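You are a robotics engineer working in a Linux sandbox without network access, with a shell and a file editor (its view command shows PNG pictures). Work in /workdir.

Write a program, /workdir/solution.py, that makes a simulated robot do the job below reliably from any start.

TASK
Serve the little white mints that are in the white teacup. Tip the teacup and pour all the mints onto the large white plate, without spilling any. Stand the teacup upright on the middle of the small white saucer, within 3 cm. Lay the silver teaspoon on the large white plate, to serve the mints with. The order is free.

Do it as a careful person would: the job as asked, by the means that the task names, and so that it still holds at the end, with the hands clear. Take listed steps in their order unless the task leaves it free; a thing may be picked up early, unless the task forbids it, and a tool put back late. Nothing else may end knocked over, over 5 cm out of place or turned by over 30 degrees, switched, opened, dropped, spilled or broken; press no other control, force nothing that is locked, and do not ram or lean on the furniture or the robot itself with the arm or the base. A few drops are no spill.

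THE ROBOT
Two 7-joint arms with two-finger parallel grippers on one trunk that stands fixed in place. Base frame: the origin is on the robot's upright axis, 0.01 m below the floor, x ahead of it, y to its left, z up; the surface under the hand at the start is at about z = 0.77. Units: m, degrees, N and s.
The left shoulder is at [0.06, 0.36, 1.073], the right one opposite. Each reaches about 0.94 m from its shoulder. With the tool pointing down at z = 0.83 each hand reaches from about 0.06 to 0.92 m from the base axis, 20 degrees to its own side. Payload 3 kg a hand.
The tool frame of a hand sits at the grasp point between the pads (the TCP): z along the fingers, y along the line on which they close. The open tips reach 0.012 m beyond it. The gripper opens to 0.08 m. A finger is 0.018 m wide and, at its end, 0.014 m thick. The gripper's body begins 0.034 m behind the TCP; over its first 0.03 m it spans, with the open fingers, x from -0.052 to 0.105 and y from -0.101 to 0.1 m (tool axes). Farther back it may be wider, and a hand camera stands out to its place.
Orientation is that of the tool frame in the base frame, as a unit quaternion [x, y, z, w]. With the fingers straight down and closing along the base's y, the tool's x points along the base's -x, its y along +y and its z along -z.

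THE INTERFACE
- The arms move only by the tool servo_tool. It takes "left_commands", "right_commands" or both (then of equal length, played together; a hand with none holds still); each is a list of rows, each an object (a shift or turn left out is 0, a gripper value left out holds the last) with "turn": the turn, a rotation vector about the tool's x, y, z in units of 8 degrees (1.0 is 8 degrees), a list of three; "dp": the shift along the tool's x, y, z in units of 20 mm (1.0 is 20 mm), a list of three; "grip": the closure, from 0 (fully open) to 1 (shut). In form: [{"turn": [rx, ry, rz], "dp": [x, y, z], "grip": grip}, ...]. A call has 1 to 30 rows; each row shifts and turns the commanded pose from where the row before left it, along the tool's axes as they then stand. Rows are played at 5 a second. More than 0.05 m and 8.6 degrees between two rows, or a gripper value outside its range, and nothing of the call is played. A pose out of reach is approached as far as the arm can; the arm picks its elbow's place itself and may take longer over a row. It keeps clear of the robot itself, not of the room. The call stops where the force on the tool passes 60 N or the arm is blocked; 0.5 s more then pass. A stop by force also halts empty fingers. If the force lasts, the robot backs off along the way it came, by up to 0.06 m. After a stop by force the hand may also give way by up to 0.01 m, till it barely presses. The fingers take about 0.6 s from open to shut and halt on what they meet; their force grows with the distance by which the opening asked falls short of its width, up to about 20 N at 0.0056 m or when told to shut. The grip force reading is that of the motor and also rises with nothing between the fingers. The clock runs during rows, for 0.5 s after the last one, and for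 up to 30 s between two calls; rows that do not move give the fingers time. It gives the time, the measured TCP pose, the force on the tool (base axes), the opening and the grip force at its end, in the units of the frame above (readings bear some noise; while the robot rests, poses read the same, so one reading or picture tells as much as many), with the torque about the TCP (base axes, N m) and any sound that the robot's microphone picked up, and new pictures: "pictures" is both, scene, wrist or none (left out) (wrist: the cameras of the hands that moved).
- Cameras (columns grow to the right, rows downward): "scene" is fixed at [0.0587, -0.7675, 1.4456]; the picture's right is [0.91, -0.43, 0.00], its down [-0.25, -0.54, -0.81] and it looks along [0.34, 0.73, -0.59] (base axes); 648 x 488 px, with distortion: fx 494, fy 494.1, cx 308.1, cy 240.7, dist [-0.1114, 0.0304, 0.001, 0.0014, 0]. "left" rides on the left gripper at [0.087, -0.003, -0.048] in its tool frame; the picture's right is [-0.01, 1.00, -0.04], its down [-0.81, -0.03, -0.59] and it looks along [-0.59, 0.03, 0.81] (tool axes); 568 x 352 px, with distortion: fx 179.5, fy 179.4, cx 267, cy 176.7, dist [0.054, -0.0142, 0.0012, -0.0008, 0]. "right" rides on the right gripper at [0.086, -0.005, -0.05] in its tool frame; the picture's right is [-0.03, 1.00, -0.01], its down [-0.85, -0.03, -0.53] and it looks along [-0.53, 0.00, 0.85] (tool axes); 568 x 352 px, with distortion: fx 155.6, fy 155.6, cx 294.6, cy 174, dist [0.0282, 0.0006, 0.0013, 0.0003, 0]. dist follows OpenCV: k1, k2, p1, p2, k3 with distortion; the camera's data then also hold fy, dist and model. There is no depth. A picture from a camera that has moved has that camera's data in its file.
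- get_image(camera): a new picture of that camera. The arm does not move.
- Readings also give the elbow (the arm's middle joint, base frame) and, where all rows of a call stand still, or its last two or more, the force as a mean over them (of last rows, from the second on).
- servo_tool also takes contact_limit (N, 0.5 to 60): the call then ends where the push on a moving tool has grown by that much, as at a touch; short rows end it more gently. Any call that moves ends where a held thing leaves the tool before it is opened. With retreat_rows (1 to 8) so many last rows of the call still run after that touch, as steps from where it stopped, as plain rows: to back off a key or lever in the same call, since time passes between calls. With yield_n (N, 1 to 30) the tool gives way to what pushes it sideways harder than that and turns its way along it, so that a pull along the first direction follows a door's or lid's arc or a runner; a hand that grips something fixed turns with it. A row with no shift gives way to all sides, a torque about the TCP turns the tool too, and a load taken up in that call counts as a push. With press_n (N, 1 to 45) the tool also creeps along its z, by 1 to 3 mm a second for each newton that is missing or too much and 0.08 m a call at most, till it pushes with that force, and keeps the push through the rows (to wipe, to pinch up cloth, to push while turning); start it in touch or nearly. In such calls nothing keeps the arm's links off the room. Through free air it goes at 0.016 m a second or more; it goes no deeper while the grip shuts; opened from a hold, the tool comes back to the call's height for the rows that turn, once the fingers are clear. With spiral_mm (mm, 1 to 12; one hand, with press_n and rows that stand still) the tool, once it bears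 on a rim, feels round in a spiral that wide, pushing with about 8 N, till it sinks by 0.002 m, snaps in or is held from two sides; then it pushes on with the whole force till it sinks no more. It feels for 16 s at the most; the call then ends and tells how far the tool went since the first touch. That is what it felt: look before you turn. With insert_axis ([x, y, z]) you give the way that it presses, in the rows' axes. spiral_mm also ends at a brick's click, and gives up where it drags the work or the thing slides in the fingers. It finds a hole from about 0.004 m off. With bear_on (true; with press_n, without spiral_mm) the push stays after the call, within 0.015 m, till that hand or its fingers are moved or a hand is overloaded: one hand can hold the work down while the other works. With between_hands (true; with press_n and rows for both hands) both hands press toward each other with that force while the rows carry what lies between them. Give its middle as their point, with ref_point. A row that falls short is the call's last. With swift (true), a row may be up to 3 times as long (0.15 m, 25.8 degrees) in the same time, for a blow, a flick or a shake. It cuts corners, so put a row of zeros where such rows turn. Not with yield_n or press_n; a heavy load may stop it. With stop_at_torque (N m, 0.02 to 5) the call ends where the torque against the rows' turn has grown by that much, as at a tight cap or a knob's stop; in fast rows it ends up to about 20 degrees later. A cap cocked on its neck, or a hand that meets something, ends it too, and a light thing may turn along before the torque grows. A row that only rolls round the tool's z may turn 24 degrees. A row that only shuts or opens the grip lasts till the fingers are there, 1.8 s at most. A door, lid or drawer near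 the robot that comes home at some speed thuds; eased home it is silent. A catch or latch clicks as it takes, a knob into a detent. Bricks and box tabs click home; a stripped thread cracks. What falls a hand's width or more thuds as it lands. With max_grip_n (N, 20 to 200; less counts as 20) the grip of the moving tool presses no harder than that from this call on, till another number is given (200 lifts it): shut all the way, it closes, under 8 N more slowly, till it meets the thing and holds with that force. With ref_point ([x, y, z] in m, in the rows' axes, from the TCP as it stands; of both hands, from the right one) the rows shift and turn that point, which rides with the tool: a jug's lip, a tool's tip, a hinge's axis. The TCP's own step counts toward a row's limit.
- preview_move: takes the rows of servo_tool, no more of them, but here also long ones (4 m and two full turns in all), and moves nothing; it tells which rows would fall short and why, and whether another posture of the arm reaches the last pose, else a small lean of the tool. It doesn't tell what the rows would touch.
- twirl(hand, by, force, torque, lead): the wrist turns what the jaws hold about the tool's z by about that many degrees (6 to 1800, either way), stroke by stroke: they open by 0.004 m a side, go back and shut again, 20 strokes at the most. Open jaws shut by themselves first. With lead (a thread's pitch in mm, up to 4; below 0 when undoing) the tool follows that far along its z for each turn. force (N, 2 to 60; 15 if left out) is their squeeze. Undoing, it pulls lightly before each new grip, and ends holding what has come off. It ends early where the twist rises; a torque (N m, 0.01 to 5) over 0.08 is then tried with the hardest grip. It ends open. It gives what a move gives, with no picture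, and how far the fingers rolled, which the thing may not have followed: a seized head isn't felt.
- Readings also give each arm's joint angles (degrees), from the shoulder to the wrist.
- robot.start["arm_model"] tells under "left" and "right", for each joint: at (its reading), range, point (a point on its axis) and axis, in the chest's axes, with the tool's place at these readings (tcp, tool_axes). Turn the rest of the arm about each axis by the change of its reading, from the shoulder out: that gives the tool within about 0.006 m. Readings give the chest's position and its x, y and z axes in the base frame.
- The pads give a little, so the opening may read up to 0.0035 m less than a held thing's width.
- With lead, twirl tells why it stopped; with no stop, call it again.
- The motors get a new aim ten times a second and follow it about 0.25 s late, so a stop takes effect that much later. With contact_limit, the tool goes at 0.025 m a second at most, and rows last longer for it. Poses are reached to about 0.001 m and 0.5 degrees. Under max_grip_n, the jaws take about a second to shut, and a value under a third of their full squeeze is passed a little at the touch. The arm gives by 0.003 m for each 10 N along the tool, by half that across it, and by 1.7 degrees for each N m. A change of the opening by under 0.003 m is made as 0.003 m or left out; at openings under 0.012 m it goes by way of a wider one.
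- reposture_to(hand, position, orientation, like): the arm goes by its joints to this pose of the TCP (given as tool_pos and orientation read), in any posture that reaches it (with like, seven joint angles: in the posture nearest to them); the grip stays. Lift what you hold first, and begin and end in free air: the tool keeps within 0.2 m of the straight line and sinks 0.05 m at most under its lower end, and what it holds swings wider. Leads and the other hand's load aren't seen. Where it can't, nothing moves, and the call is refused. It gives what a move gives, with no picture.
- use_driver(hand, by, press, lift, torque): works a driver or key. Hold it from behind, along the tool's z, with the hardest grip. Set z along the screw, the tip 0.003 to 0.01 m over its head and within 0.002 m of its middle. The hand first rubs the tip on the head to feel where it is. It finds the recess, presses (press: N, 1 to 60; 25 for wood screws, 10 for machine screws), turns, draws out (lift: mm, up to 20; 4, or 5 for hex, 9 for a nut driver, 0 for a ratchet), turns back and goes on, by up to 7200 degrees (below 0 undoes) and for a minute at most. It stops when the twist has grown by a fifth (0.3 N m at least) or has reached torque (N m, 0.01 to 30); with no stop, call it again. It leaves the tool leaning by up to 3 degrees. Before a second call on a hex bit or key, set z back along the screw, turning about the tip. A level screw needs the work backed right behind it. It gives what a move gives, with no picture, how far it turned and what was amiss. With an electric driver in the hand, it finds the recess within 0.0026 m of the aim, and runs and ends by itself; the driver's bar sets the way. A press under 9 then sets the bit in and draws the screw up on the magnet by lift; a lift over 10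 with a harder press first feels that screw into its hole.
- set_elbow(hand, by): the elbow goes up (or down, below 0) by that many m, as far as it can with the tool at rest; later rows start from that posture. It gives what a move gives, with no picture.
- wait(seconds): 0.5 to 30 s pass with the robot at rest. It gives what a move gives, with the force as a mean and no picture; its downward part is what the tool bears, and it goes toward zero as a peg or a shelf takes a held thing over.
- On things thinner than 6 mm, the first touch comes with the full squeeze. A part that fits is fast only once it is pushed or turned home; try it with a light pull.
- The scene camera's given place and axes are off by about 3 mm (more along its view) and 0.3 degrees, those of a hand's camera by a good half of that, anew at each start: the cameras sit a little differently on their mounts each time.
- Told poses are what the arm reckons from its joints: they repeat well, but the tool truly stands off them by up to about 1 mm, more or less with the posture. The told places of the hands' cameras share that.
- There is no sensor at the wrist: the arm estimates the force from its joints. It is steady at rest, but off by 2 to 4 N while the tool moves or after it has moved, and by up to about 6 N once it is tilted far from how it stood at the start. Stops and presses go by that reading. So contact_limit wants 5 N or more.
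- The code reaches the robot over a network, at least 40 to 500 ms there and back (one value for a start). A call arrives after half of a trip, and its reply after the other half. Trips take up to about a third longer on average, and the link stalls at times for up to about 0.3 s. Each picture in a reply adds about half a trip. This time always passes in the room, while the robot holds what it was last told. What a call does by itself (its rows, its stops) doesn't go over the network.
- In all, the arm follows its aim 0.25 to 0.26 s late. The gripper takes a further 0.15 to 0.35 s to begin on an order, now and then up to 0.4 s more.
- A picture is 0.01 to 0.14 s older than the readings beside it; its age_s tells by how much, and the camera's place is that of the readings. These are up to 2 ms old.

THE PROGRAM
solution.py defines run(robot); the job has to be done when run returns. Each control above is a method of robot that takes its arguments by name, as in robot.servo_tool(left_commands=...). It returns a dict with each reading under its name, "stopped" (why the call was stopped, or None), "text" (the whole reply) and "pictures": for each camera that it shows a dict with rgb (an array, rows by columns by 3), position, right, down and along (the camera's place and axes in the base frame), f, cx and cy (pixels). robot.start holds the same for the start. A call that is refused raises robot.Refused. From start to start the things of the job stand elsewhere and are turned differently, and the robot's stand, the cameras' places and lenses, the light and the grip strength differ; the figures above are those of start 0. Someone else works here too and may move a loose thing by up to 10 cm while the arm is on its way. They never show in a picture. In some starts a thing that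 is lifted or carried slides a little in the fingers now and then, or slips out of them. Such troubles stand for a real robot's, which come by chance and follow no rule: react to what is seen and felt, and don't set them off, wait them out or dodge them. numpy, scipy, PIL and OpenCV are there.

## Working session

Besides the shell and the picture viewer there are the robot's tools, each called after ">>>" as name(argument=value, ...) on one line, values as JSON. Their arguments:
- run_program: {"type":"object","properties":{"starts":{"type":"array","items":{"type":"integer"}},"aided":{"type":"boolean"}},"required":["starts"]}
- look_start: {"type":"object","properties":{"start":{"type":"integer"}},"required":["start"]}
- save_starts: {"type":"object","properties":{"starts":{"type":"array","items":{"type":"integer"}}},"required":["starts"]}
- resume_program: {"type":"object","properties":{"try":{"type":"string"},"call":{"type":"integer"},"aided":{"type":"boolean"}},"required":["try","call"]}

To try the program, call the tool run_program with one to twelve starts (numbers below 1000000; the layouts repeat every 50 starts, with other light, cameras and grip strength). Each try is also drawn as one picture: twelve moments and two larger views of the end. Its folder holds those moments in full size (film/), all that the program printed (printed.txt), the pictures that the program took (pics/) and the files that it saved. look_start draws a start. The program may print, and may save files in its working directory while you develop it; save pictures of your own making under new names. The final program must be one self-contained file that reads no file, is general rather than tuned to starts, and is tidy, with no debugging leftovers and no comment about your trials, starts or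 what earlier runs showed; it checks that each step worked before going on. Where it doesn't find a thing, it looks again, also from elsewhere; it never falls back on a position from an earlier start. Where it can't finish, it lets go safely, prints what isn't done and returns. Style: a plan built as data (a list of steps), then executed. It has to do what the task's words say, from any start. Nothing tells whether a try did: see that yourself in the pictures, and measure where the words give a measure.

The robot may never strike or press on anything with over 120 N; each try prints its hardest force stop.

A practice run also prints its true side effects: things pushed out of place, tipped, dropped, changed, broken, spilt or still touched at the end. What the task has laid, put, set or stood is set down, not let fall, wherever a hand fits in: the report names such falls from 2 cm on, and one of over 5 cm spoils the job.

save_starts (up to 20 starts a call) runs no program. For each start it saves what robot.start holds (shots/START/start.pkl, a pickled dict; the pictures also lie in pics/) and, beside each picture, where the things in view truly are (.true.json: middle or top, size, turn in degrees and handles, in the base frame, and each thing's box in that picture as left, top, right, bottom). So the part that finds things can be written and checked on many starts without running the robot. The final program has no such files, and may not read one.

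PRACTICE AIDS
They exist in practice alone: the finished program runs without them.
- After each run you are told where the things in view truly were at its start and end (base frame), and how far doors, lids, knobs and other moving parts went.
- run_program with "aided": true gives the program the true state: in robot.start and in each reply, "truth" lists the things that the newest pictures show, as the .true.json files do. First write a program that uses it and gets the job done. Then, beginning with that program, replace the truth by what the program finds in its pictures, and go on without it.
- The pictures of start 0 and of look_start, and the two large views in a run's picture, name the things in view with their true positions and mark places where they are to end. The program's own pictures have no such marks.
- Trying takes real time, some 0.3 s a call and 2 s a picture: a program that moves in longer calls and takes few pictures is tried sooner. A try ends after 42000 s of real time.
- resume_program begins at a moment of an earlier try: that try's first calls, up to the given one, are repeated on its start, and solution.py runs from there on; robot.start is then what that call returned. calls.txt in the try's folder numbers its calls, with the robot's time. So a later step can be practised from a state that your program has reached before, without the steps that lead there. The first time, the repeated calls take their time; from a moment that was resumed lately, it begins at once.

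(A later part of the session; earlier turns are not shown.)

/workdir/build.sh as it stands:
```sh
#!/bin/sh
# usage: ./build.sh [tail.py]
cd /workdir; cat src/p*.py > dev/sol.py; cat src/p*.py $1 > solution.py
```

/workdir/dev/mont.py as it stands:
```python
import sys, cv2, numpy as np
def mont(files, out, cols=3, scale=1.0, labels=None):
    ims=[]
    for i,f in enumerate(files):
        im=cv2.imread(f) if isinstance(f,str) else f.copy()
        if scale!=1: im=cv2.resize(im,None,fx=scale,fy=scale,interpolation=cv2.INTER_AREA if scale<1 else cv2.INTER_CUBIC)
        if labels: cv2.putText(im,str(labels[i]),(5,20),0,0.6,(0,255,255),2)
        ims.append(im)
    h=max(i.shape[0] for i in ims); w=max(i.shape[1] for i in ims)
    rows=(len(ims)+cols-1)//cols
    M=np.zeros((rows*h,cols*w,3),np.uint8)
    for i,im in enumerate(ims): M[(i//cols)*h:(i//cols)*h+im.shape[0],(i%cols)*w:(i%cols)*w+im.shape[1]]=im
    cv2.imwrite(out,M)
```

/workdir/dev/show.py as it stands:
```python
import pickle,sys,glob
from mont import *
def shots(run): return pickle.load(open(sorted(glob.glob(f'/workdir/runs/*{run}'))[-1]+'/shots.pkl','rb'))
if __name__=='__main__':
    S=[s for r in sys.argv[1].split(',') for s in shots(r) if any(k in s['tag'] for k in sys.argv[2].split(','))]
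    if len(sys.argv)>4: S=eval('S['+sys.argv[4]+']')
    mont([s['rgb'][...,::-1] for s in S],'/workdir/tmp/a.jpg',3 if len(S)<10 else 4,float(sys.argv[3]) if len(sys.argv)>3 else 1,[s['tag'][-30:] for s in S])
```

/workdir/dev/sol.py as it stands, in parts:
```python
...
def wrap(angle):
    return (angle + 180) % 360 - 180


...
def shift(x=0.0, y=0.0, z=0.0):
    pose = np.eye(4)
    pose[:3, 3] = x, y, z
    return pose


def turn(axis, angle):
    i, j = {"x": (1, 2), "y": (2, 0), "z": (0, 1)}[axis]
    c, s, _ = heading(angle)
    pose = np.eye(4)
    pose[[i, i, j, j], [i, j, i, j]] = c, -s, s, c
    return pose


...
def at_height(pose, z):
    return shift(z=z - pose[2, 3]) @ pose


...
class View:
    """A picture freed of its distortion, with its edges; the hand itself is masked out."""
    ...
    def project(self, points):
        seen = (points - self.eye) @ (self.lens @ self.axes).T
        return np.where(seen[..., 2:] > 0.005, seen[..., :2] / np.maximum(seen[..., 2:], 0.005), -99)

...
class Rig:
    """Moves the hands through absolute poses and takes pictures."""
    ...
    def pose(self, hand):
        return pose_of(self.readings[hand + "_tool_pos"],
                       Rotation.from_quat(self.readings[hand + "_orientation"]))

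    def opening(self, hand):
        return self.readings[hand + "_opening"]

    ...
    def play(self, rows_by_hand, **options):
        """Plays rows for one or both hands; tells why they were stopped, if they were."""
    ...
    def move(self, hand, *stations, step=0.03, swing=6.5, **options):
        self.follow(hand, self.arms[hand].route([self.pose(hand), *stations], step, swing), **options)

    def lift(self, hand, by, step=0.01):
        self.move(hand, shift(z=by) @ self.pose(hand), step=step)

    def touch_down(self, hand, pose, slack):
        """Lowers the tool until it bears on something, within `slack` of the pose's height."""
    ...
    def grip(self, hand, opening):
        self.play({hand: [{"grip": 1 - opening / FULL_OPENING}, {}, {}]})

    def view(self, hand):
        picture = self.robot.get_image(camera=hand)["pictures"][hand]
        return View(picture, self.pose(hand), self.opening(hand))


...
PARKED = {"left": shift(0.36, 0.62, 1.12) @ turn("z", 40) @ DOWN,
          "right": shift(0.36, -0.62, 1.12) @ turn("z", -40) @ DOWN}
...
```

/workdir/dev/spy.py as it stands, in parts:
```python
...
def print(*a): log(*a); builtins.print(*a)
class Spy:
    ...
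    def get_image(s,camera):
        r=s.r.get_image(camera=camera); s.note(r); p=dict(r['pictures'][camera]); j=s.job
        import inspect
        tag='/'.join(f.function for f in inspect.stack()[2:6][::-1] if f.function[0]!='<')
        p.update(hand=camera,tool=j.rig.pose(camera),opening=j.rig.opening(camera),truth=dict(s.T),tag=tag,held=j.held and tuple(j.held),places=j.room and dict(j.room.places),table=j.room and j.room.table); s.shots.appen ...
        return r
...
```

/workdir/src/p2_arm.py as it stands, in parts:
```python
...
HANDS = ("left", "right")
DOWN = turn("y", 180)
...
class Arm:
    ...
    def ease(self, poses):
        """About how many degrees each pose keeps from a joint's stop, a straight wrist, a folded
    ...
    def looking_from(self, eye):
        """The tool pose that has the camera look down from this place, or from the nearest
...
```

View /workdir/tmp/a.jpg

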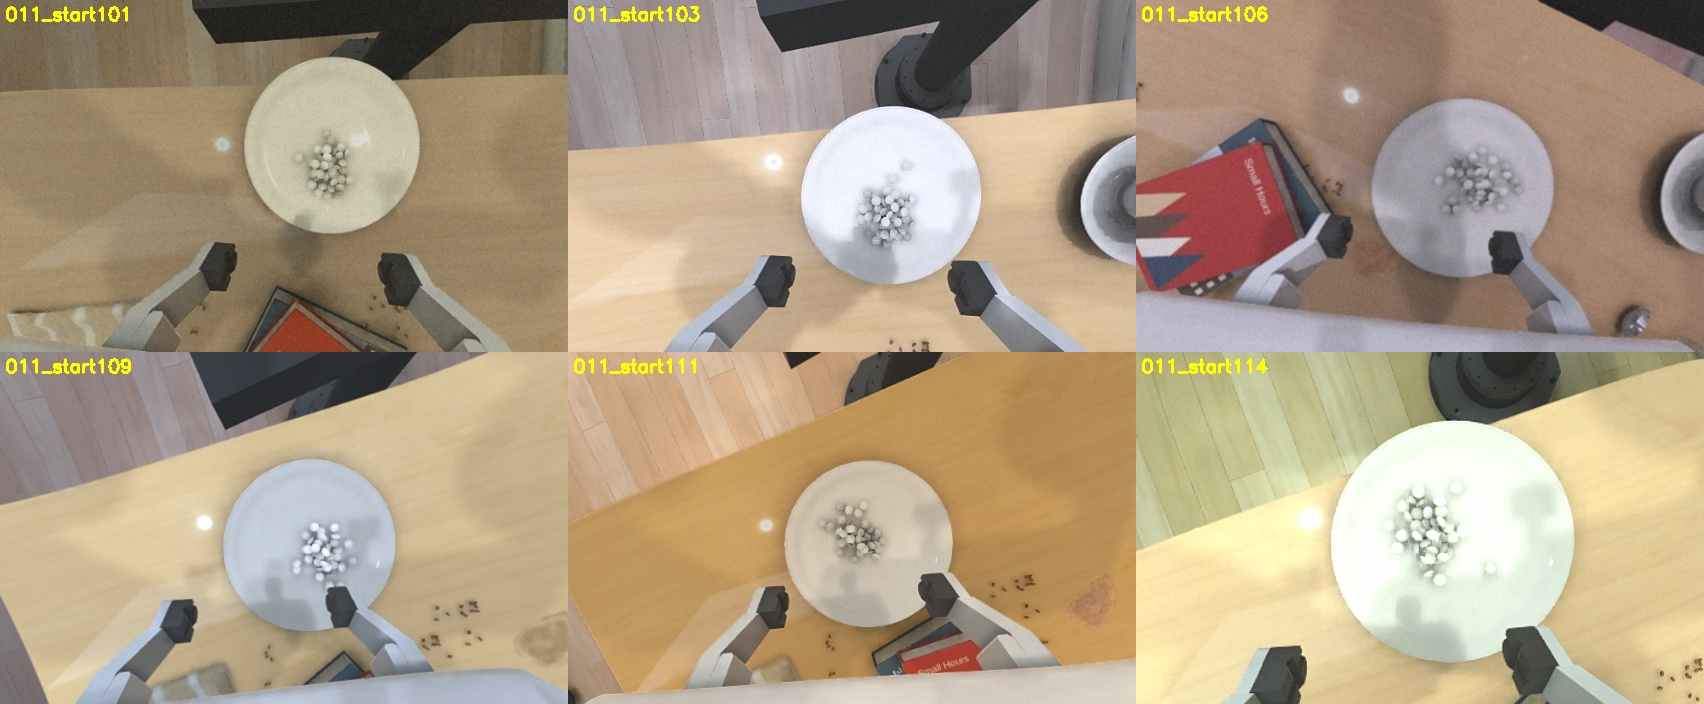

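```bash
cd /workdir/dev && python - <<'E'
from show import *
import sol
ims=[];L=[]
for r in ('011_start101','011_start103','011_start106','011_start109','011_start111','011_start114'):
    S=shots(r); c=[s for s in S if s['tag']=='run/close_views' or s['tag'].endswith('/run/close_views')]
    b=[s for s in S if 'take_cup_to_pour/locate' in s['tag']]
    for s in (b[1],c[1]):
        v=sol.View(s); u=v.project(np.array(s['truth']['teacup']['centre'])); 
        ims.append(cv2.resize(cv2.getRectSubPix(v.rgb,(150,150),tuple(map(float,u))),None,fx=2,fy=2,interpolation=cv2.INTER_CUBIC)[...,::-1]); L.append(r[-3:])
mont(ims,'../tmp/a.jpg',4,1,L)
E
cat ../runs/011_start111/log.txt | sed -n '/take_cup/,/== saucer/p' | cut -c1-130 | tail -75
```

```text
   77.6 r 3 [ 0.646 -0.217  0.967] F [-0.3, 1.6, 1.3] op 0.08 q [ -27   18   42  119  -15   42 -176]  
   80.0 r 8 [ 0.62  -0.133  0.967] F [0.6, 1.2, 1.3] op 0.08 q [ -22   19   45  119  -17   42 -175]  
   83.7 r 3 [ 0.62  -0.133  0.967] F [0.6, 1.0, 1.3] op 0.0296 q [ -22   19   45  119  -17   42 -175]  
   86.9 r 13 [ 0.628 -0.127  0.858] F [-1.0, 1.5, 0.6] op 0.0296 q [   7   56   31   70  -35  102 -180]  
   89.7 r 10 [ 0.629 -0.128  0.811] F [-0.8, 1.7, 0.3] op 0.0296 q [   8   61   30   68  -36   99 -179]  
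   91.6 r 3 [ 0.629 -0.128  0.813] F [-0.4, 2.0, 2.7] op 0.0056 q [   8   60   30   69  -36   99 -179]  
   93.2 r 5 [ 0.628 -0.129  0.857] F [-1.5, 2.6, -2.1] op 0.0052 q [   7   56   31   69  -35  102 -180]  
   held teacup off [-2.  2. -3.] tilt 3 planned 0
== pour
   96.1 r 8 [ 0.599 -0.229  0.856] F [-0.6, 1.9, -2.6] op 0.0052 q [  -8   47   30   87  -22   94 -166]  
   held teacup off [-1.  1. -3.] tilt 4 planned 0
   98.7 r 8 [ 0.558 -0.365  0.857] F [0.4, 1.7, -3.0] op 0.0052 q [ -26   35   26  104   -6   83 -156]  
   held teacup off [-1.  2. -4.] tilt 3 planned 0
  101.2 r 8 [ 0.518 -0.498  0.853] F [-0.4, 2.8, -2.2] op 0.0052 q [ -40   30   19  112    6   77 -152]  
   held teacup off [-1.  2. -2.] tilt 4 planned 0
  103.2 r 6 [ 0.498 -0.566  0.853] F [1.4, 2.5, -2.6] op 0.0052 q [ -46   29   15  113   11   75 -149]  
   held teacup off [-1.  2. -3.] tilt 3 planned 0
   held teacup off [-1.  2. -3.] tilt 3 planned 0
  105.8 r 8 [ 0.497 -0.564  0.851] F [-0.1, 0.8, -2.1] op 0.0052 q [ -36   15   11  135   -6   39 -130]  
   held teacup off [-1.  2. -3.] tilt 34 planned 34
  106.9 r 2 [ 0.496 -0.561  0.848] F [-0.4, 2.3, -1.8] op 0.0052 q [ -31   13    7  140  -20   29 -116]  
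   held teacup off [-1.  2. -3.] tilt 45 planned 45
   held teacup off [-1.  2. -3.] tilt 45 planned 45
  109.5 r 8 [ 0.489 -0.538  0.819] F [-1.7, -0.7, -1.5] op 0.0052 q [ -6  17  -8 143 -93  38 -35]  
   held teacup off [-1.  1. -3.] tilt 85 planned 85
   held teacup off [-1.  1. -3.] tilt 85 planned 85
  112.1 r 8 [ 0.486 -0.535  0.82 ] F [-0.7, 0.8, -2.6] op 0.0052 q [ -4  18  -8 144 -96  44 -29]  
   held teacup off [-1.  1. -2.] tilt 90 planned 91
  114.5 r 8 [ 0.486 -0.531  0.821] F [-2.1, 0.0, -2.0] op 0.0052 q [ -2  19  -7 144 -98  50 -25]  
   held teacup off [-1.  1. -3.] tilt 96 planned 96
  116.9 r 8 [ 0.484 -0.527  0.82 ] F [-2.4, -0.7, -2.2] op 0.0052 q [  1  20  -6 144 -98  55 -22]  
   held teacup off [-1.  2. -3.] tilt 100 planned 100
  119.3 r 8 [ 0.483 -0.525  0.821] F [-2.4, 0.4, -1.9] op 0.0052 q [  3  22  -6 144 -98  61 -17]  
   held teacup off [-1.  2. -3.] tilt 106 planned 106
  121.7 r 8 [ 0.482 -0.521  0.821] F [-2.8, 1.0, 0.0] op 0.0052 q [  5  24  -5 144 -98  66 -15]  
   held teacup off [-1.  1. -3.] tilt 110 planned 111
  124.0 r 8 [ 0.48  -0.517  0.82 ] F [-2.6, -0.4, -1.4] op 0.0052 q [  7  27  -5 143 -98  72 -12]  
   held teacup off [-1.  2. -3.] tilt 115 planned 116
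  126.5 r 8 [ 0.479 -0.514  0.829] F [-2.0, -0.8, -1.1] op 0.0052 q [  9  28  -5 143 -96  77 -10]  
   held teacup off [-2.  1. -2.] tilt 120 planned 120
  128.8 r 8 [ 0.478 -0.51   0.835] F [-2.4, -0.4, -0.8] op 0.0052 q [ 11  30  -4 142 -95  83  -8]  
   held teacup off [-1.  2. -3.] tilt 125 planned 126
  131.0 r 7 [ 0.476 -0.508  0.841] F [-2.4, -0.8, -3.0] op 0.0052 q [ 13  32  -5 142 -94  87  -6]  
   held teacup off [-2.  1. -3.] tilt 130 planned 130
  133.8 r 10 [ 0.476 -0.508  0.841] F [-2.6, -0.8, -2.9] op 0.0052 q [ 13  32  -5 142 -94  87  -6]  
   held teacup off [-2.  1. -3.] tilt 130 planned 130
  136.2 r 8 [ 0.485 -0.528  0.841] F [-1.4, -0.3, -1.0] op 0.0052 q [  1  16  -7 146 -97  54 -24]  
   held teacup off [-1.  1. -3.] tilt 100 planned 100
  138.7 r 8 [ 0.493 -0.553  0.858] F [-0.8, 0.9, -2.1] op 0.0052 q [-16  10  -7 144 -49  24 -88]  
   held teacup off [-2.  2. -3.] tilt 60 planned 60
  141.1 r 8 [ 0.499 -0.566  0.871] F [1.1, 2.3, -2.7] op 0.0052 q [ -32   17    5  126    8   56 -144]  
   held teacup off [-1.  2. -4.] tilt 20 planned 20
  142.9 r 5 [ 0.497 -0.567  0.853] F [-0.2, 1.8, -1.1] op 0.0052 q [ -38   29    6  112   15   76 -153]  
   held teacup off [-1.  2. -3.] tilt 3 planned 0
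== stand_cup
  145.3 r 8 [ 0.495 -0.459  0.856] F [0.5, 2.4, -1.9] op 0.0052 q [ -33   21   11  126   24   67 -146]  
   held teacup off [-1.  2. -3.] tilt 4 planned 0
  147.7 r 8 [ 0.49  -0.317  0.86 ] F [1.7, 1.9, -1.9] op 0.0052 q [ -25   15   19  137   38   56 -138]  
   held teacup off [-1.  2. -2.] tilt 3 planned 0
  150.0 r 8 [ 0.488 -0.173  0.864] F [0.7, 1.6, -1.2] op 0.0052 q [ -16   14   29  140   54   44 -129]  
   held teacup off [-1.  1. -2.] tilt 4 planned 0
  152.4 r 8 [ 0.483 -0.031  0.864] F [0.7, 1.3, -0.8] op 0.0052 q [  -4   21   37  134   63   28 -118]  
   held teacup off [-0.  2. -2.] tilt 3 planned 0
  154.8 r 8 [0.48  0.113 0.864] F [0.2, 0.7, -0.3] op 0.0052 q [  12   33   37  120   60   14 -102]  
   held teacup off [-1.  2. -2.] tilt 3 planned 0
  156.8 r 6 [0.478 0.185 0.864] F [1.2, 1.4, -2.0] op 0.0052 q [ 24  38  32 111  54  11 -90]  
   held teacup off [-1.  3. -2.] tilt 3 planned 0
   held teacup off [-1.  2. -2.] tilt 3 planned 0
  159.0 r 6 [0.479 0.185 0.84 ] F [0.5, 1.9, -1.0] op 0.0052 q [ 22  42  34 109  55   9 -93]  
   held teacup off [-1.  3. -3.] tilt 3 planned 0
  163.1 r 24 [0.478 0.185 0.821] F [0.6, 2.6, -0.5] op 0.0052 q [ 22  45  35 108  55   7 -95] STOP stopped in row 17 (right hand):
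   held teacup off [-1.  2. -3.] tilt 3 planned 0
  164.9 r 3 [0.478 0.185 0.821] F [0.4, 1.2, 0.4] op 0.0242 q [ 22  45  35 108  55   7 -95]  
  166.5 r 5 [0.478 0.184 0.866] F [1.4, 1.3, -0.6] op 0.0242 q [ 23  38  33 111  53  10 -90]  
== saucer
```

View /workdir/tmp/a.jpg

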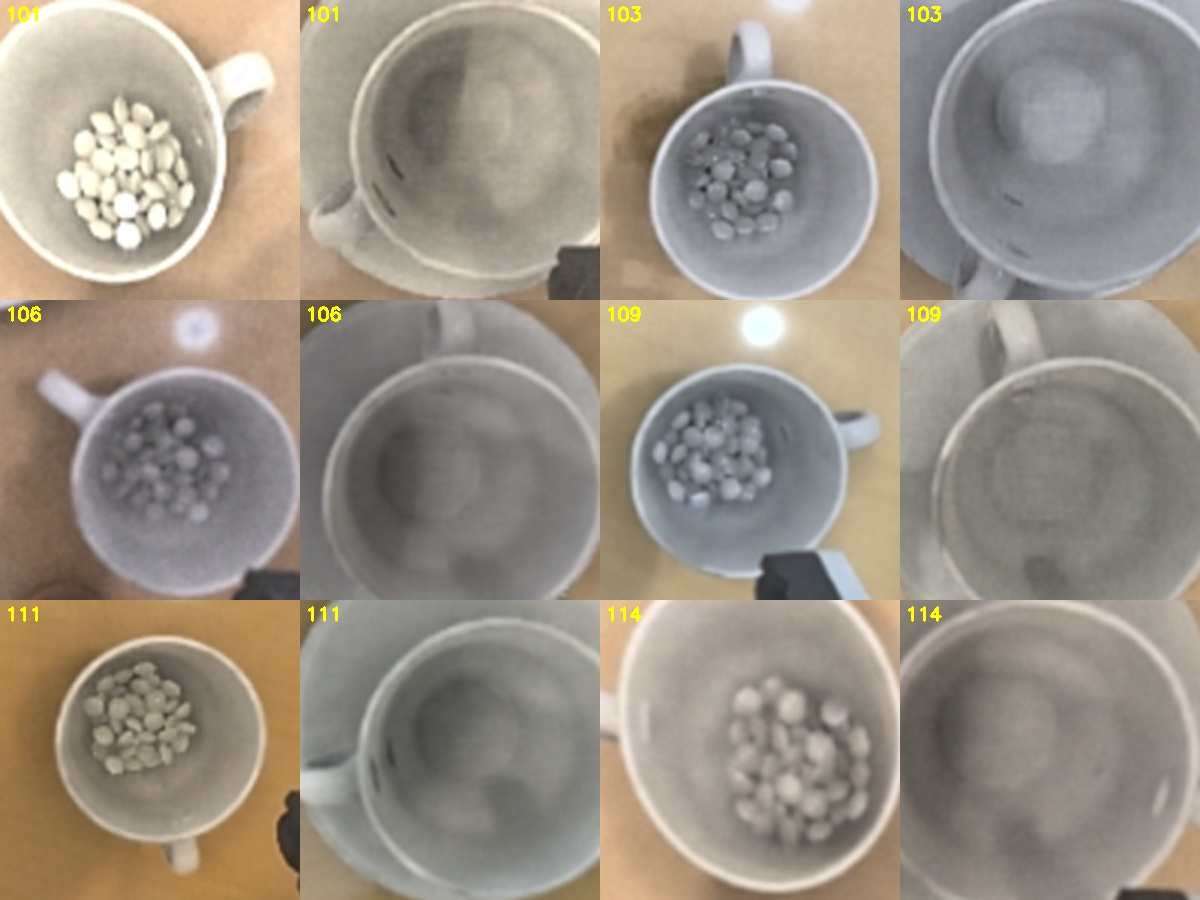

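```bash
cd /workdir/dev && python show.py 011_start111 pour 0.75 10:26
```

```text
(no output)
```

View /workdir/tmp/a.jpg

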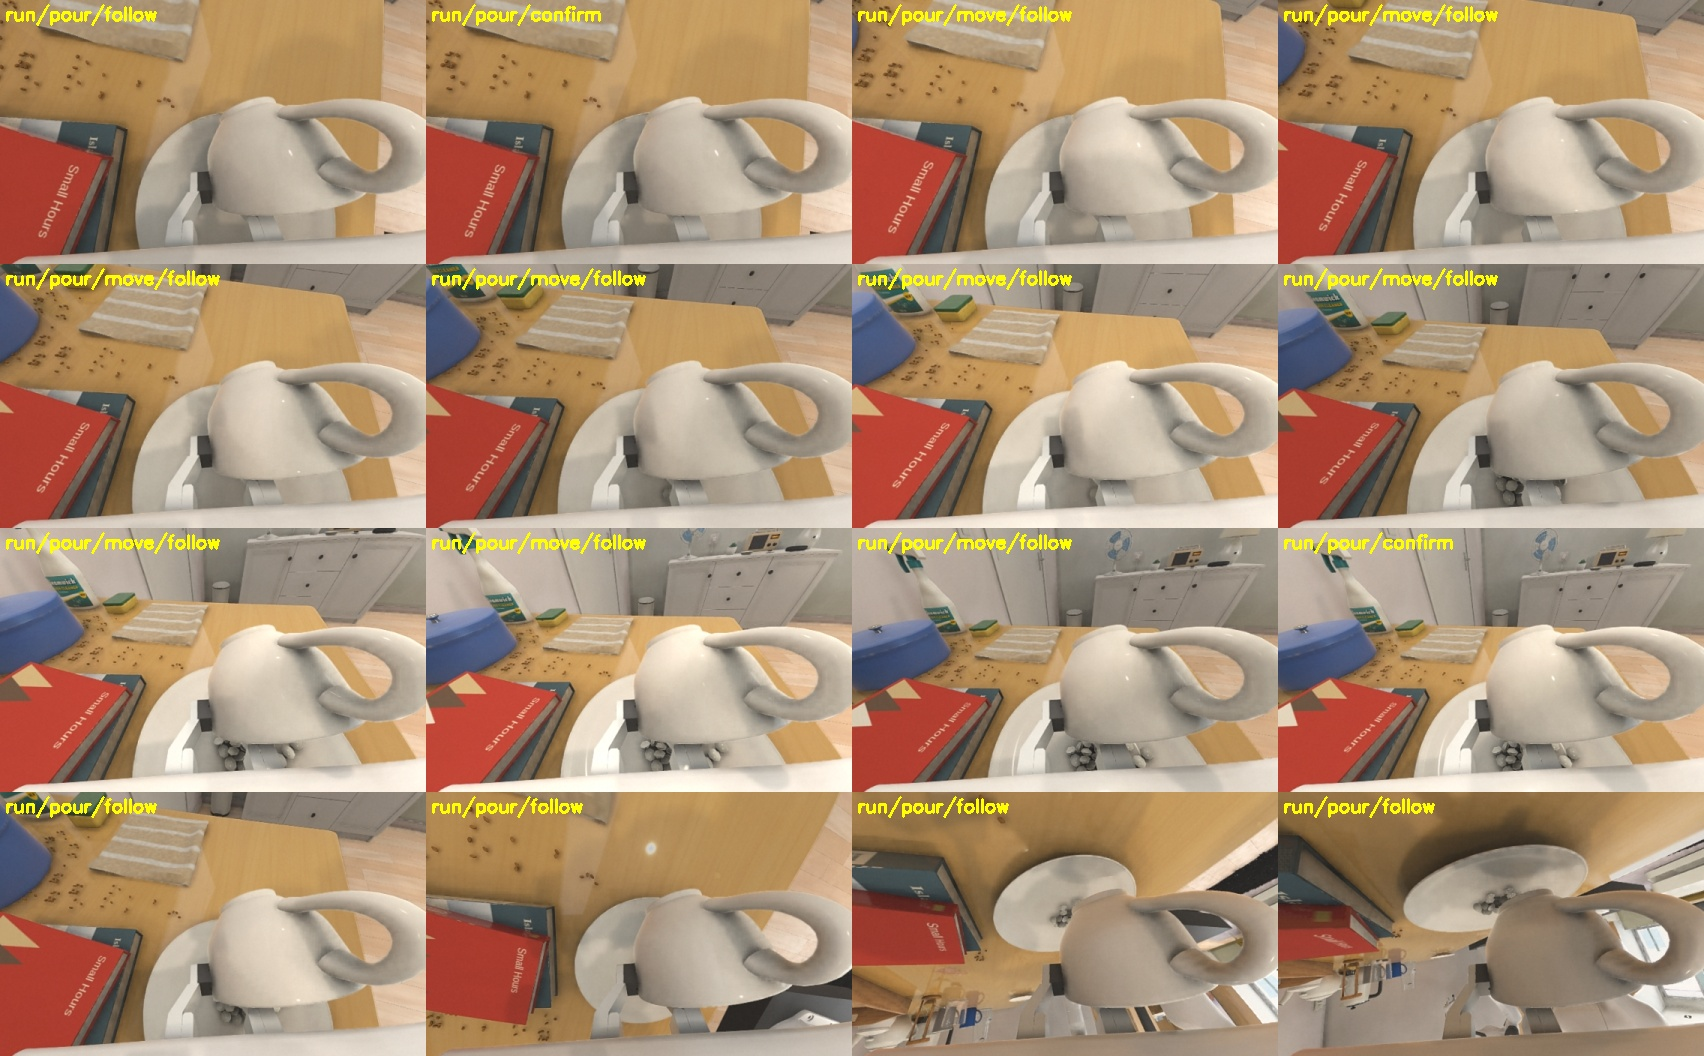

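```bash
cd /workdir && grep -n "166\.\|16[78]\.\|17[0-9]\." runs/011_start111/calls.txt | head; cat > dev/tail_c.py <<'E'
def run(robot):
    robot.start['pictures']={h:robot.get_image(camera=h)['pictures'][h] for h in HANDS}
    rig=Rig(robot); h='right'; arm=rig.arms[h]; z0=.758; pl=np.array([.457,-.519,z0])
    rig.lift(h,.1); rig.grip(h,.08)
    for yaw in (0,70,140):
        P=shift(*pl)@turn('z',yaw)@shift(-.03,0,.075)@turn('y',-42)@DOWN
        if arm.ease(P)>-3:
            rig.move(h,at_height(P,.92),P); rig.view(h); rig.lift(h,.08)
    rig.move(h,arm.looking_from(pl+[0.02,0,.15])); rig.view(h)
    if SPREAD:
        rig.grip(h,0)
        for dy in (-.015,-.03,0):
            P=shift(.457,-.519+dy,z0+.012+.015)@DOWN
            rig.move(h,shift(-.04,0,.04)@P,shift(-.04)@P); rig.move(h,shift(.03)@P,shift(.03,0,.04)@P,step=.004)
        rig.move(h,arm.looking_from(pl+[0.02,0,.15])); rig.view(h)
SPREAD=True
E
./build.sh dev/tail_c.py
```

```text
111:111 166.5 s servo_tool
112:112 167.7 s servo_tool
113:113 175.1 s servo_tool
114:114 177.9 s servo_tool
```

>>> resume_program(try="011_start111", call=111)

```text
start 111: the program ran to its end; ended at 226 s after 24 calls; force stops 0; side effects: none; picture: runs/012_start111/film.png
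truly, at the start (base frame, m): teacup middle [0.667, -0.152, 0.789], turned 29.0 degrees; side plate middle [0.457, -0.519, 0.768], turned 54.0 degrees; saucer top [0.44, 0.192, 0.764], turned 168.0 degrees; teaspoon middle [0.813, 0.124, 0.765], turned 100.0 degrees; saucer middle [0.44, 0.192, 0.768], turned 168.0 degrees; poetry book middle [0.685, -0.497, 0.791], turned 83.0 degrees
truly, at the end (base frame, m): teacup middle [0.438, 0.178, 0.795], turned -110.0 degrees; side plate middle [0.457, -0.519, 0.768], turned 54.0 degrees; teaspoon middle [0.813, 0.124, 0.765], turned 100.0 degrees; poetry book middle [0.685, -0.497, 0.791], turned 83.0 degrees; travel book middle [0.685, -0.497, 0.77], turned 96.0 degrees; napkin middle [0.643, -0.787, 0.76], its own corners [[0.742, -0.89, 0.759], [0.743, -0.884, 0.76], [0.735, -0.886, 0.761], [0.732, -0.888, 0.762]], 26% lying open; lid middle [0.918, -0.648, 0.846], turned 108.0 degrees; biscuit tin middle [0.918, -0.648, 0.801], turned 108.0 degrees; water jug middle [0.674, 0.603, 0.863], turned 94.0 degrees
truly, parts that move: kettle lid turns from 0 (shut) to 82 (open) degrees: -0 at the start, -0 to -0 on the way, -0 at the end
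```

```bash
cd /workdir/dev && ls ../runs/012_start111/pics/*.png; python -c "
from mont import *; import glob
mont(sorted(glob.glob('../runs/012_start111/pics/*right.png'))[-4:],'../tmp/a.jpg',2,1.2)"
```

```text
../runs/012_start111/pics/133_left.png
../runs/012_start111/pics/134_right.png
../runs/012_start111/pics/139_right.png
../runs/012_start111/pics/142_right.png
../runs/012_start111/pics/146_right.png
../runs/012_start111/pics/149_right.png
../runs/012_start111/pics/160_right.png
```

View /workdir/tmp/a.jpg

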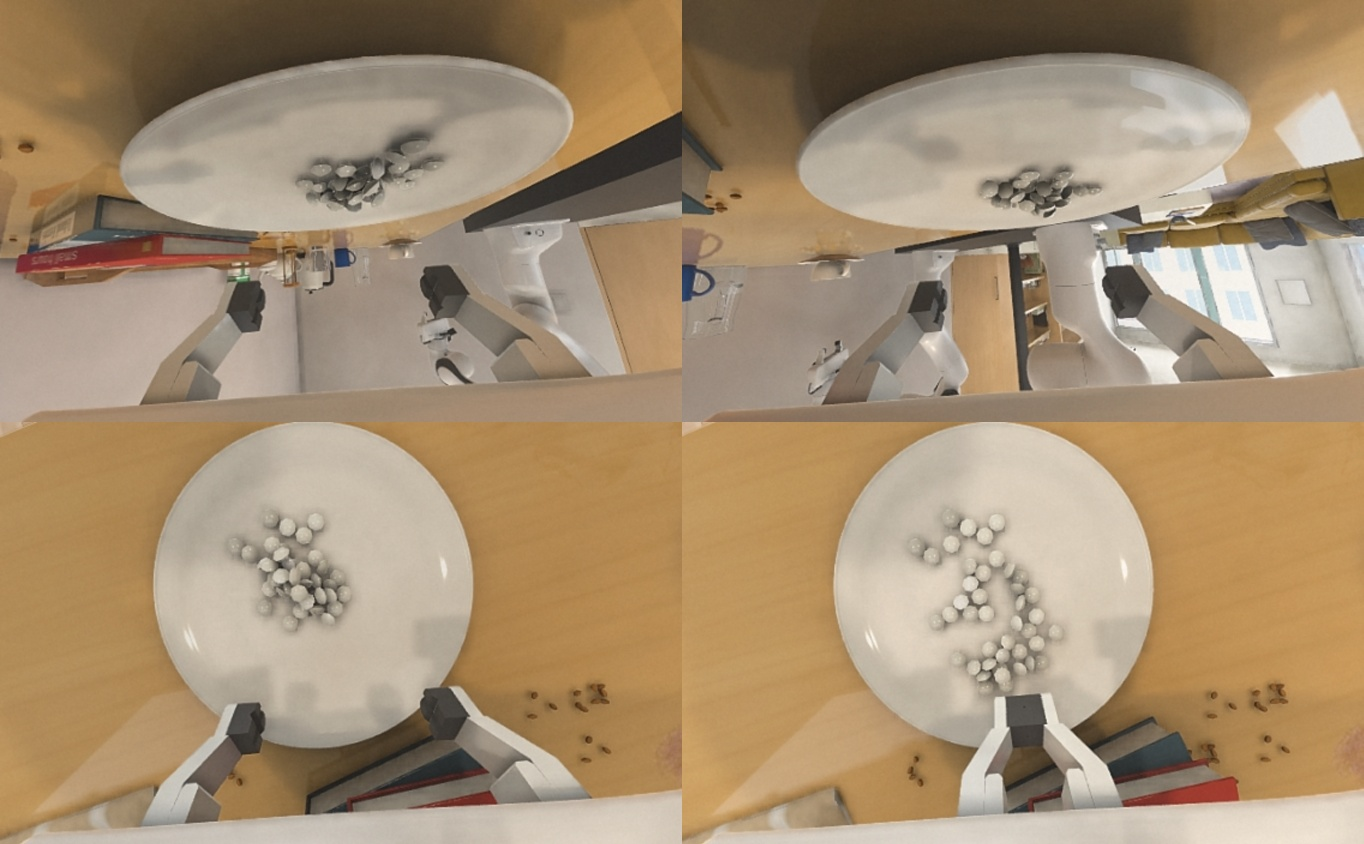

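```bash
cd /workdir && sed -i 's/SPREAD=True/SPREAD=False/' dev/tail_c.py && ./build.sh dev/tail_c.py; for r in 100 102 109; do echo == $r; grep -v "^ *File\|^    \|^$" runs/011_start$r/log.txt | grep -v "^left\|^right\|^chest\|^clock" | cut -c1-100 | tail -$([ $r = 100 ] && echo 0 || echo 14); done; grep "held\|MOVED\|==" runs/011_start100/log.txt | awk '{$1="";$2=""; print}' | uniq | tr '\n' ';' | cut -c1-2200
```

```text
== 100
== 102
== survey
== take_cup_to_pour
   50.9 l 3 [0.728 0.055 1.057] F [0.1, -0.8, -0.1] op 0.0801 q [   5   33   25   79   -8   64 -179]
   57.9 r 30 [ 0.422 -0.587  1.12 ] F [-1.7, 1.8, -0.1] op 0.0801 q [-64 -26  29 135  12  69 -41]  
   60.0 r 8 [ 0.36  -0.621  1.121] F [-0.9, 2.3, -1.1] op 0.0801 q [-73 -32  28 139  15  71 -14]  
Traceback (most recent call last):
<run_path>.Trouble: the left hand has no clear way
<run_path>.Trouble: the left hand has no clear way
== 109
  227.6 l 8 [0.778 0.266 0.946] F [3.0, -0.7, -0.5] op 0.08 q [ -23   36   35  100  -41   34 -154]  
  230.9 l 3 [0.778 0.266 0.946] F [3.0, -0.7, -0.6] op 0.08 q [ -23   36   35  100  -41   33 -154]  
  237.8 l 30 [0.747 0.153 0.882] F [0.1, 0.4, 0.6] op 0.08 q [10 55 10 60 -6 81  5]  
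  240.6 l 11 [0.783 0.159 0.818] F [-1.2, 0.1, 1.5] op 0.08 q [10 62  5 57  7 69 51]  
  242.6 l 6 [0.783 0.16  0.789] F [0.5, -0.3, 2.7] op 0.08 q [10 65  5 57  8 67 50]  
  246.1 l 18 [0.783 0.16  0.774] F [-0.2, 0.5, 3.4] op 0.08 q [10 66  5 56  8 66 50] STOP stopped in
  246.8 l 1 [0.783 0.16  0.776] F [0.1, 0.4, 1.3] op 0.08 q [10 66  5 56  8 66 50]  
  249.0 l 3 [0.783 0.16  0.776] F [0.6, 0.2, 2.5] op 0.0 q [10 66  5 56  8 66 50]  
  250.6 l 5 [0.783 0.16  0.82 ] F [0.5, 0.0, -0.3] op 0.0 q [10 61  5 59  8 68 51]  
   held teaspoon off [  6.  19. -45.] tilt 0 planned 0
Traceback (most recent call last):
<run_path>.Trouble: the spoon is not in the hand
"solution.py", line 939, in check_hold
<run_path>.Trouble: the spoon is not in the hand
 ;  off [-3. -0. -3.] tilt 3 planned 0; ;  off [ -1. 5. -27.] tilt 7 planned 0;  off [ -2. 5. -27.] tilt 7 planned 0;  off [ -2. 6. -27.] tilt 8 planned 0;  plate [0.346, -0.34, 0.78] -> [0.339, -0.341, 0.78] 53.0 0;  off [ -2. 5. -28.] tilt 8 planned 0;  off [ -2. 5. -27.] tilt 34 planned 35;  off [ -2. 5. -28.] tilt 44 planned 45;  off [ -3. 3. -26.] tilt 82 planned 85;  off [ -2. 2. -27.] tilt 87 planned 90;  off [ -2. 3. -25.] tilt 92 planned 95;  off [ -2. 2. -26.] tilt 97 planned 100;  off [ -2. 2. -25.] tilt 102 planned 105;  off [ -0. 2. -24.] tilt 107 planned 110;  off [ -1. 2. -24.] tilt 112 planned 115;  off [ -1. 2. -24.] tilt 116 planned 120;  off [ -1. 1. -23.] tilt 121 planned 125;  off [ -0. 2. -23.] tilt 126 planned 130;  off [ -1. 2. -22.] tilt 96 planned 100;  off [ -1. 3. -24.] tilt 56 planned 60;  off [ -2. 3. -26.] tilt 17 planned 20;  off [ -2. 3. -27.] tilt 7 planned 0; ;  off [ -2. 4. -27.] tilt 8 planned 0;  off [ -3. 3. -28.] tilt 8 planned 0;  off [ -3. 4. -27.] tilt 8 planned 0;  off [ -3. 4. -28.] tilt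 8 planned 0;  off [ -2. 3. -28.] tilt 9 planned 0;  off [ -3. 4. -28.] tilt 9 planned 0;  off [ 1. 3. -22.] tilt 3 planned 0;
```

>>> resume_program(try="011_start111", call=111)

```text
start 111: the program ran to its end; ended at 198 s after 15 calls; force stops 0; side effects: spilled 3 ml, and the words allow no drop; something was spilt; picture: runs/013_start111/film.png
truly, at the start (base frame, m): teacup middle [0.667, -0.152, 0.789], turned 29.0 degrees; side plate middle [0.457, -0.519, 0.768], turned 54.0 degrees; saucer top [0.44, 0.192, 0.764], turned 168.0 degrees; teaspoon middle [0.813, 0.124, 0.765], turned 100.0 degrees; saucer middle [0.44, 0.192, 0.768], turned 168.0 degrees; poetry book middle [0.685, -0.497, 0.791], turned 83.0 degrees
truly, at the end (base frame, m): teacup middle [0.438, 0.178, 0.795], turned -110.0 degrees; side plate middle [0.457, -0.519, 0.768], turned 54.0 degrees; teaspoon middle [0.813, 0.124, 0.765], turned 100.0 degrees; poetry book middle [0.685, -0.497, 0.791], turned 83.0 degrees; travel book middle [0.685, -0.497, 0.77], turned 96.0 degrees; napkin middle [0.643, -0.787, 0.76], its own corners [[0.742, -0.89, 0.759], [0.743, -0.884, 0.76], [0.735, -0.886, 0.761], [0.732, -0.888, 0.762]], 26% lying open; lid middle [0.918, -0.648, 0.846], turned 108.0 degrees; biscuit tin middle [0.918, -0.648, 0.801], turned 108.0 degrees; water jug middle [0.674, 0.603, 0.863], turned 94.0 degrees
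```

```bash
cd /workdir
grep -A12 "== take_spoon" runs/011_start111/log.txt | head -0; grep -B6 -A6 "would fall\|^\[\[" runs/011_start111/log.txt | cut -c1-200 | head -24; grep "out of reach" runs/011_start111/log.txt; cd dev; python - <<'E'
from show import *
S=[s for r in ('011_start109','011_start103','011_start114') for s in shots(r) if 'take_spoon/take/confirm' in s['tag'] or 'take/lift' in s['tag'] and s['held'][2]=='spoon']
for s in S:
    if s['held']: print(s['held'][0],s['held'][4],s['held'][5].round(3)[:3].tolist())
mont([s['rgb'][...,::-1] for s in S],'../tmp/a.jpg',3,1)
E
```

```text
  311.5 r 7 [ 0.442 -0.045  0.789] F [0.2, 2.0, -0.5] op 0.0343 q [ -8  36  42 128 -26  40  53]  
  314.9 r 18 [ 0.442 -0.045  0.772] F [0.1, 2.6, 1.2] op 0.0343 q [ -6  38  40 128 -27  38  54] STOP stopped in row 14 (right hand): the force on the tool changed by as much as was asked; the commande
  315.7 r 1 [ 0.442 -0.045  0.774] F [0.6, 2.3, 0.5] op 0.0343 q [ -6  37  40 128 -27  38  54]  
  317.5 r 3 [ 0.442 -0.045  0.774] F [0.6, 2.3, 0.4] op 0.0051 q [ -6  37  40 128 -27  38  54]  
  319.0 r 5 [ 0.442 -0.045  0.819] F [0.2, 2.7, -1.0] op 0.0 q [-10  31  46 129 -22  42  51] STOP stopped in row 5 (right hand): the held thing left the tool; the commanded pose is now the measured on
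   held teaspoon off [-10.   2. -46.] tilt 13 planned 0
[[-0.972 -0.014 -0.234  0.442]
 [-0.014  1.     0.    -0.045]
 [ 0.234  0.004 -0.972  0.819]
 [ 0.     0.     0.     1.   ]] [[-0.972 -0.014 -0.236  0.442]
 [-0.014  1.     0.    -0.045]
 [ 0.236  0.004 -0.972  0.819]
 [ 0.     0.     0.     1.   ]]
0.16007364048932088 0.08 [[-0.97, -0.0, 0.242, -0.05], [0.0, 1.0, 0.0, 0.0], [-0.242, -0.0, -0.97, 0.003]]
0.12215876337346183 0.08 [[-0.883, -0.0, 0.469, -0.037], [0.0, 1.0, 0.0, 0.0], [-0.469, -0.0, -0.883, -0.004]]
0.13668485345293865 0.064 [[-0.97, -0.0, -0.242, -0.002], [0.0, 1.0, 0.0, 0.0], [0.242, -0.0, -0.97, 0.016]]
```

View /workdir/tmp/a.jpg

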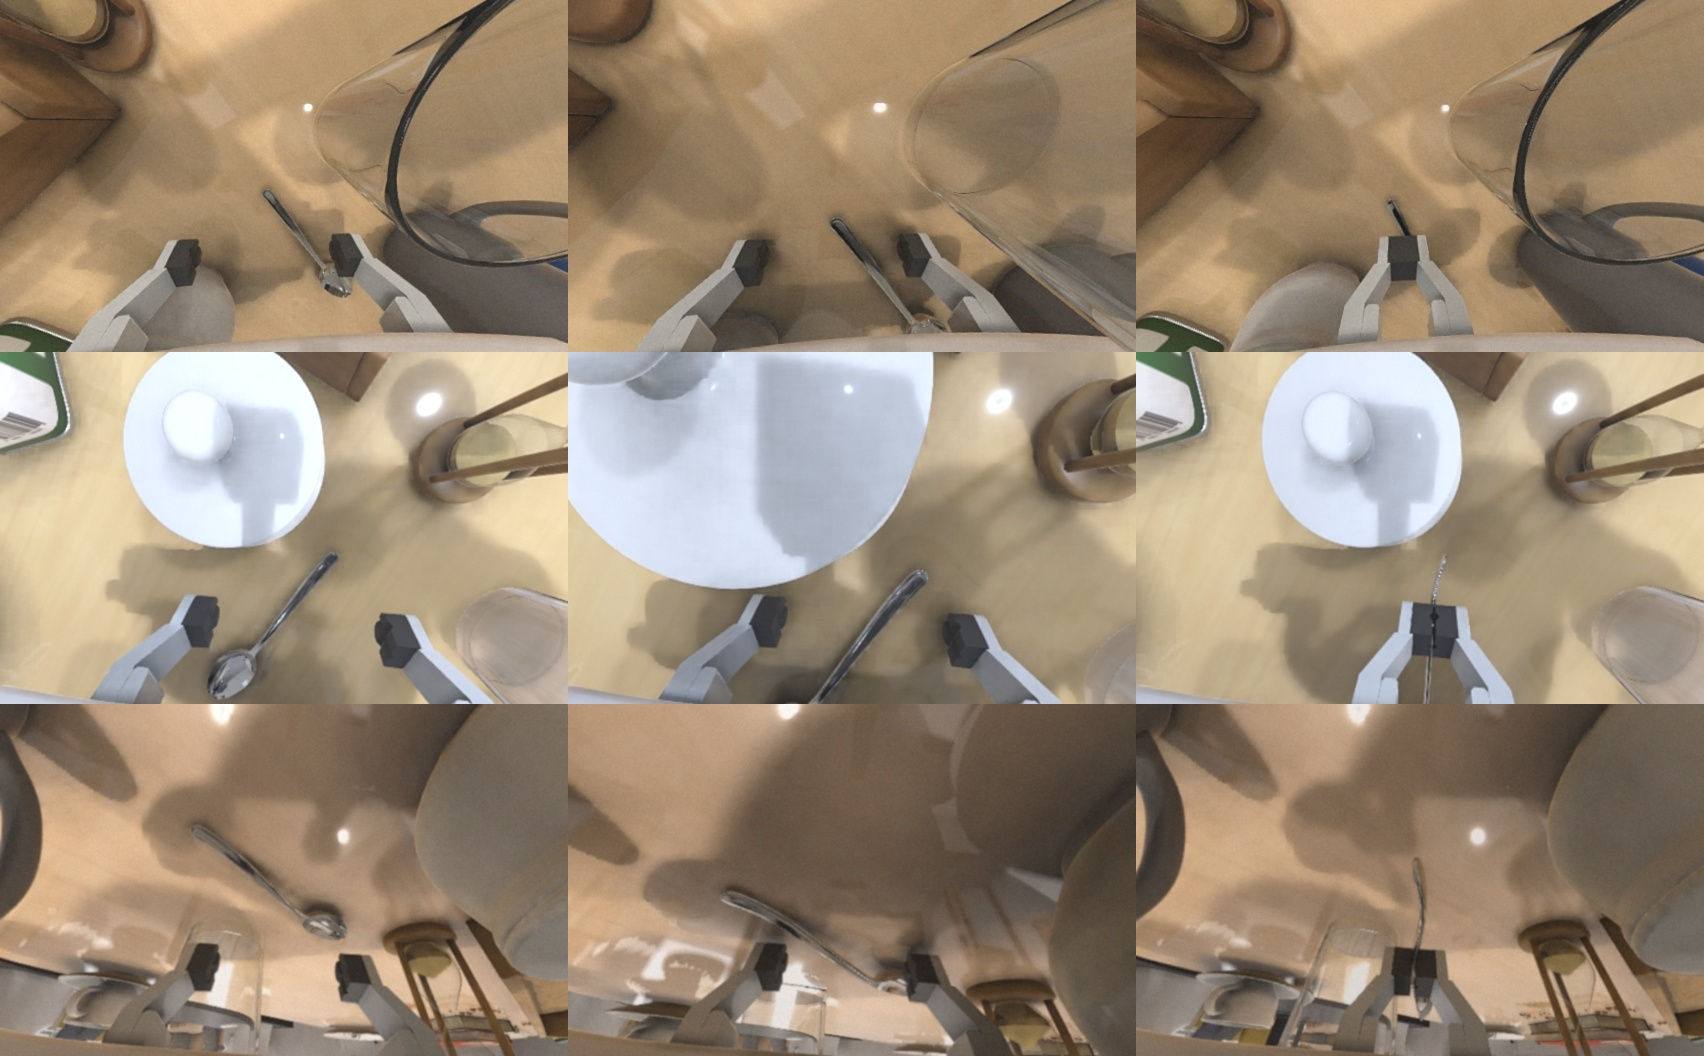

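```bash
cd /workdir && cat > dev/tail_d.py <<'E'
def run(robot):
    rig=Rig(robot); h='left'; arm=rig.arms[h]; f=open('log.txt','w')
    def truth():
        t=[t for t in rig.readings['truth'] if t['name']=='teaspoon']; return t[0]
    rig.move('right',PARKED['right']); rig.move(h,arm.looking_from((.64,.17,1.05))); rig.view(h); rig.grip(h,.04)
    z0=truth()['foot_top_z'][0]
    def attempt(x,skew,aside,lean,mode):
        t=truth(); S=shift(*t['centre'][:2],z0)@turn('z',t['yaw']); opts=[]
        for facing in(0,180):
            pinch=shift(x,0,.008)@turn('z',facing)@turn('y',-lean)@DOWN@shift(z=-.007); P=S@shift(x)@turn('z',skew)@shift(-x,aside)@pinch; opts.append((arm.ease(P),P,pinch))
        _,P,pinch=max(opts,key=lambda o:o[0])
        rig.grip(h,.08); rig.move(h,shift(z=.04)@P,shift(z=.008)@P)
        try: rig.touch_down(h,P,.011)
        except Trouble as e: print(e,file=f)
        dz=rig.pose(h)[2,3]-P[2,3]
        if mode=='slow': rig.play({h:[{'grip':1-w/.08} for w in np.arange(.076,.009,-.0033)]})
        if mode=='stage': rig.grip(h,.012)
        m=truth(); rig.grip(h,0); o=rig.opening(h)
        try: rig.lift(h,.02)
        except Trouble as e: pass
        e=truth(); Q=rig.pose(h)@inv(pinch)
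        print(x,skew,aside,lean,mode,'t0',t['tilt'],'dz %.1f'%(dz*1000),'mid tilt',m['tilt'],'yaw',round(wrap(m['yaw']-t['yaw']-skew)),'| op',o,rig.opening(h),'tilt',e['tilt'],'off',((inv(Q)@[*e['centre'],1])[:3]*1000).round(),file=f,flush=True)
        home=shift(.47,-.07,z0)@turn('z',150)@pinch
        if arm.ease(home)<5: home=shift(.47,-.07,z0)@turn('z',-30)@pinch
        home=shift(.14,0,0)@home
        try:
            if rig.opening(h)>.0005:
                rig.move(h,shift(z=.02)@home,shift(z=.012)@home); rig.touch_down(h,home,.012)
        except Trouble as e: print(e,file=f)
        rig.grip(h,.04); rig.lift(h,.04,.02)
    attempt(0,0,0,0,'fast')
    for mode in MODES[robot.start['right_tool_pos'][0]>9]:
        for x,skew,aside,lean in [(0,0,.024,0),(0,24,0,0),(0,48,0,0),(-.014,36,.012,14),(-.026,0,0,-28),(-.026,48,0,0),(-.038,24,.012,-14),(-.038,0,0,-28),(-.05,0,0,0),(-.05,0,0,-14),(-.05,36,.024,-14),(-.05,-36,.024,0)]:
            attempt(x,skew,aside,lean,mode)
MODES=[('slow','stage','fast')]
E
./build.sh dev/tail_d.py
```

```text
(no output)
```

>>> run_program(starts=[107], aided=true)

```text
start 107: the program crashed; ended at 735 s after 291 calls; force stops 0; side effects: tea timer tipped; tea timer was pushed out of place; picture: runs/014_start107/film.png
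truly, at the start (base frame, m): teacup middle [0.481, 0.029, 0.786], turned -124.0 degrees; side plate middle [0.451, -0.257, 0.765], turned 143.0 degrees; saucer top [0.403, 0.223, 0.761], turned -167.0 degrees; teaspoon middle [0.641, 0.172, 0.762], turned -144.0 degrees; saucer middle [0.403, 0.223, 0.765], turned -167.0 degrees; tumbler middle [0.65, 0.294, 0.801], turned 125.0 degrees; tea timer middle [0.734, 0.15, 0.816], turned 91.0 degrees; mug middle [0.606, 0.401, 0.802], turned -180.0 degrees; poetry book middle [0.785, -0.367, 0.785], turned 77.0 degrees; travel book middle [0.785, -0.367, 0.766], turned 90.0 degrees
truly, at the end (base frame, m): teacup middle [0.481, 0.029, 0.786], turned -124.0 degrees; side plate middle [0.451, -0.257, 0.765], turned 143.0 degrees; saucer top [0.403, 0.223, 0.761], turned -167.0 degrees; teaspoon middle [0.613, -0.054, 0.762], turned 134.0 degrees; tea timer middle [0.795, 0.185, 0.782], turned 120.0 degrees; poetry book middle [0.785, -0.367, 0.785], turned 77.0 degrees; wooden tray middle [0.96, -0.049, 0.783], turned 95.0 degrees; travel book middle [0.785, -0.367, 0.766], turned 90.0 degrees; tumbler middle [0.65, 0.294, 0.801], turned 125.0 degrees; saucer middle [0.403, 0.223, 0.765], turned -167.0 degrees; sugar bowl lid middle [0.802, 0.292, 0.831], turned 109.0 degrees; sugar bowl middle [0.802, 0.292, 0.787], turned 109.0 degrees
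Traceback (most recent call last):
  File "solution.py", line 1036, in run
    attempt(x,skew,aside,lean,mode)
    ~~~~~~~^^^^^^^^^^^^^^^^^^^^^^^^
  File "solution.py", line 1014, in attempt
    rig.grip(h,.08); rig.move(h,shift(z=.04)@P,shift(z=.008)@P)
                     ~~~~~~~~^^^^^^^^^^^^^^^^^^^^^^^^^^^^^^^^^^
  File "solution.py", line 576, in move
    self.follow(hand, self.arms[hand].route([self.pose(hand), *stations], step, swing), **options)
    ~~~~~~~~~~~^^^^^^^^^^^^^^^^^^^^^^^^^^^^^^^^^^^^^^^^^^^^^^^^^^^^^^^^^^^^^^^^^^^^^^^^^^^^^^^^^^^
  File "solution.py", line 573, in follow
    raise Trouble(reason or f"the {hand} hand fell short of its aim")
<run_path>.Trouble: the left hand fell short of its aim
```

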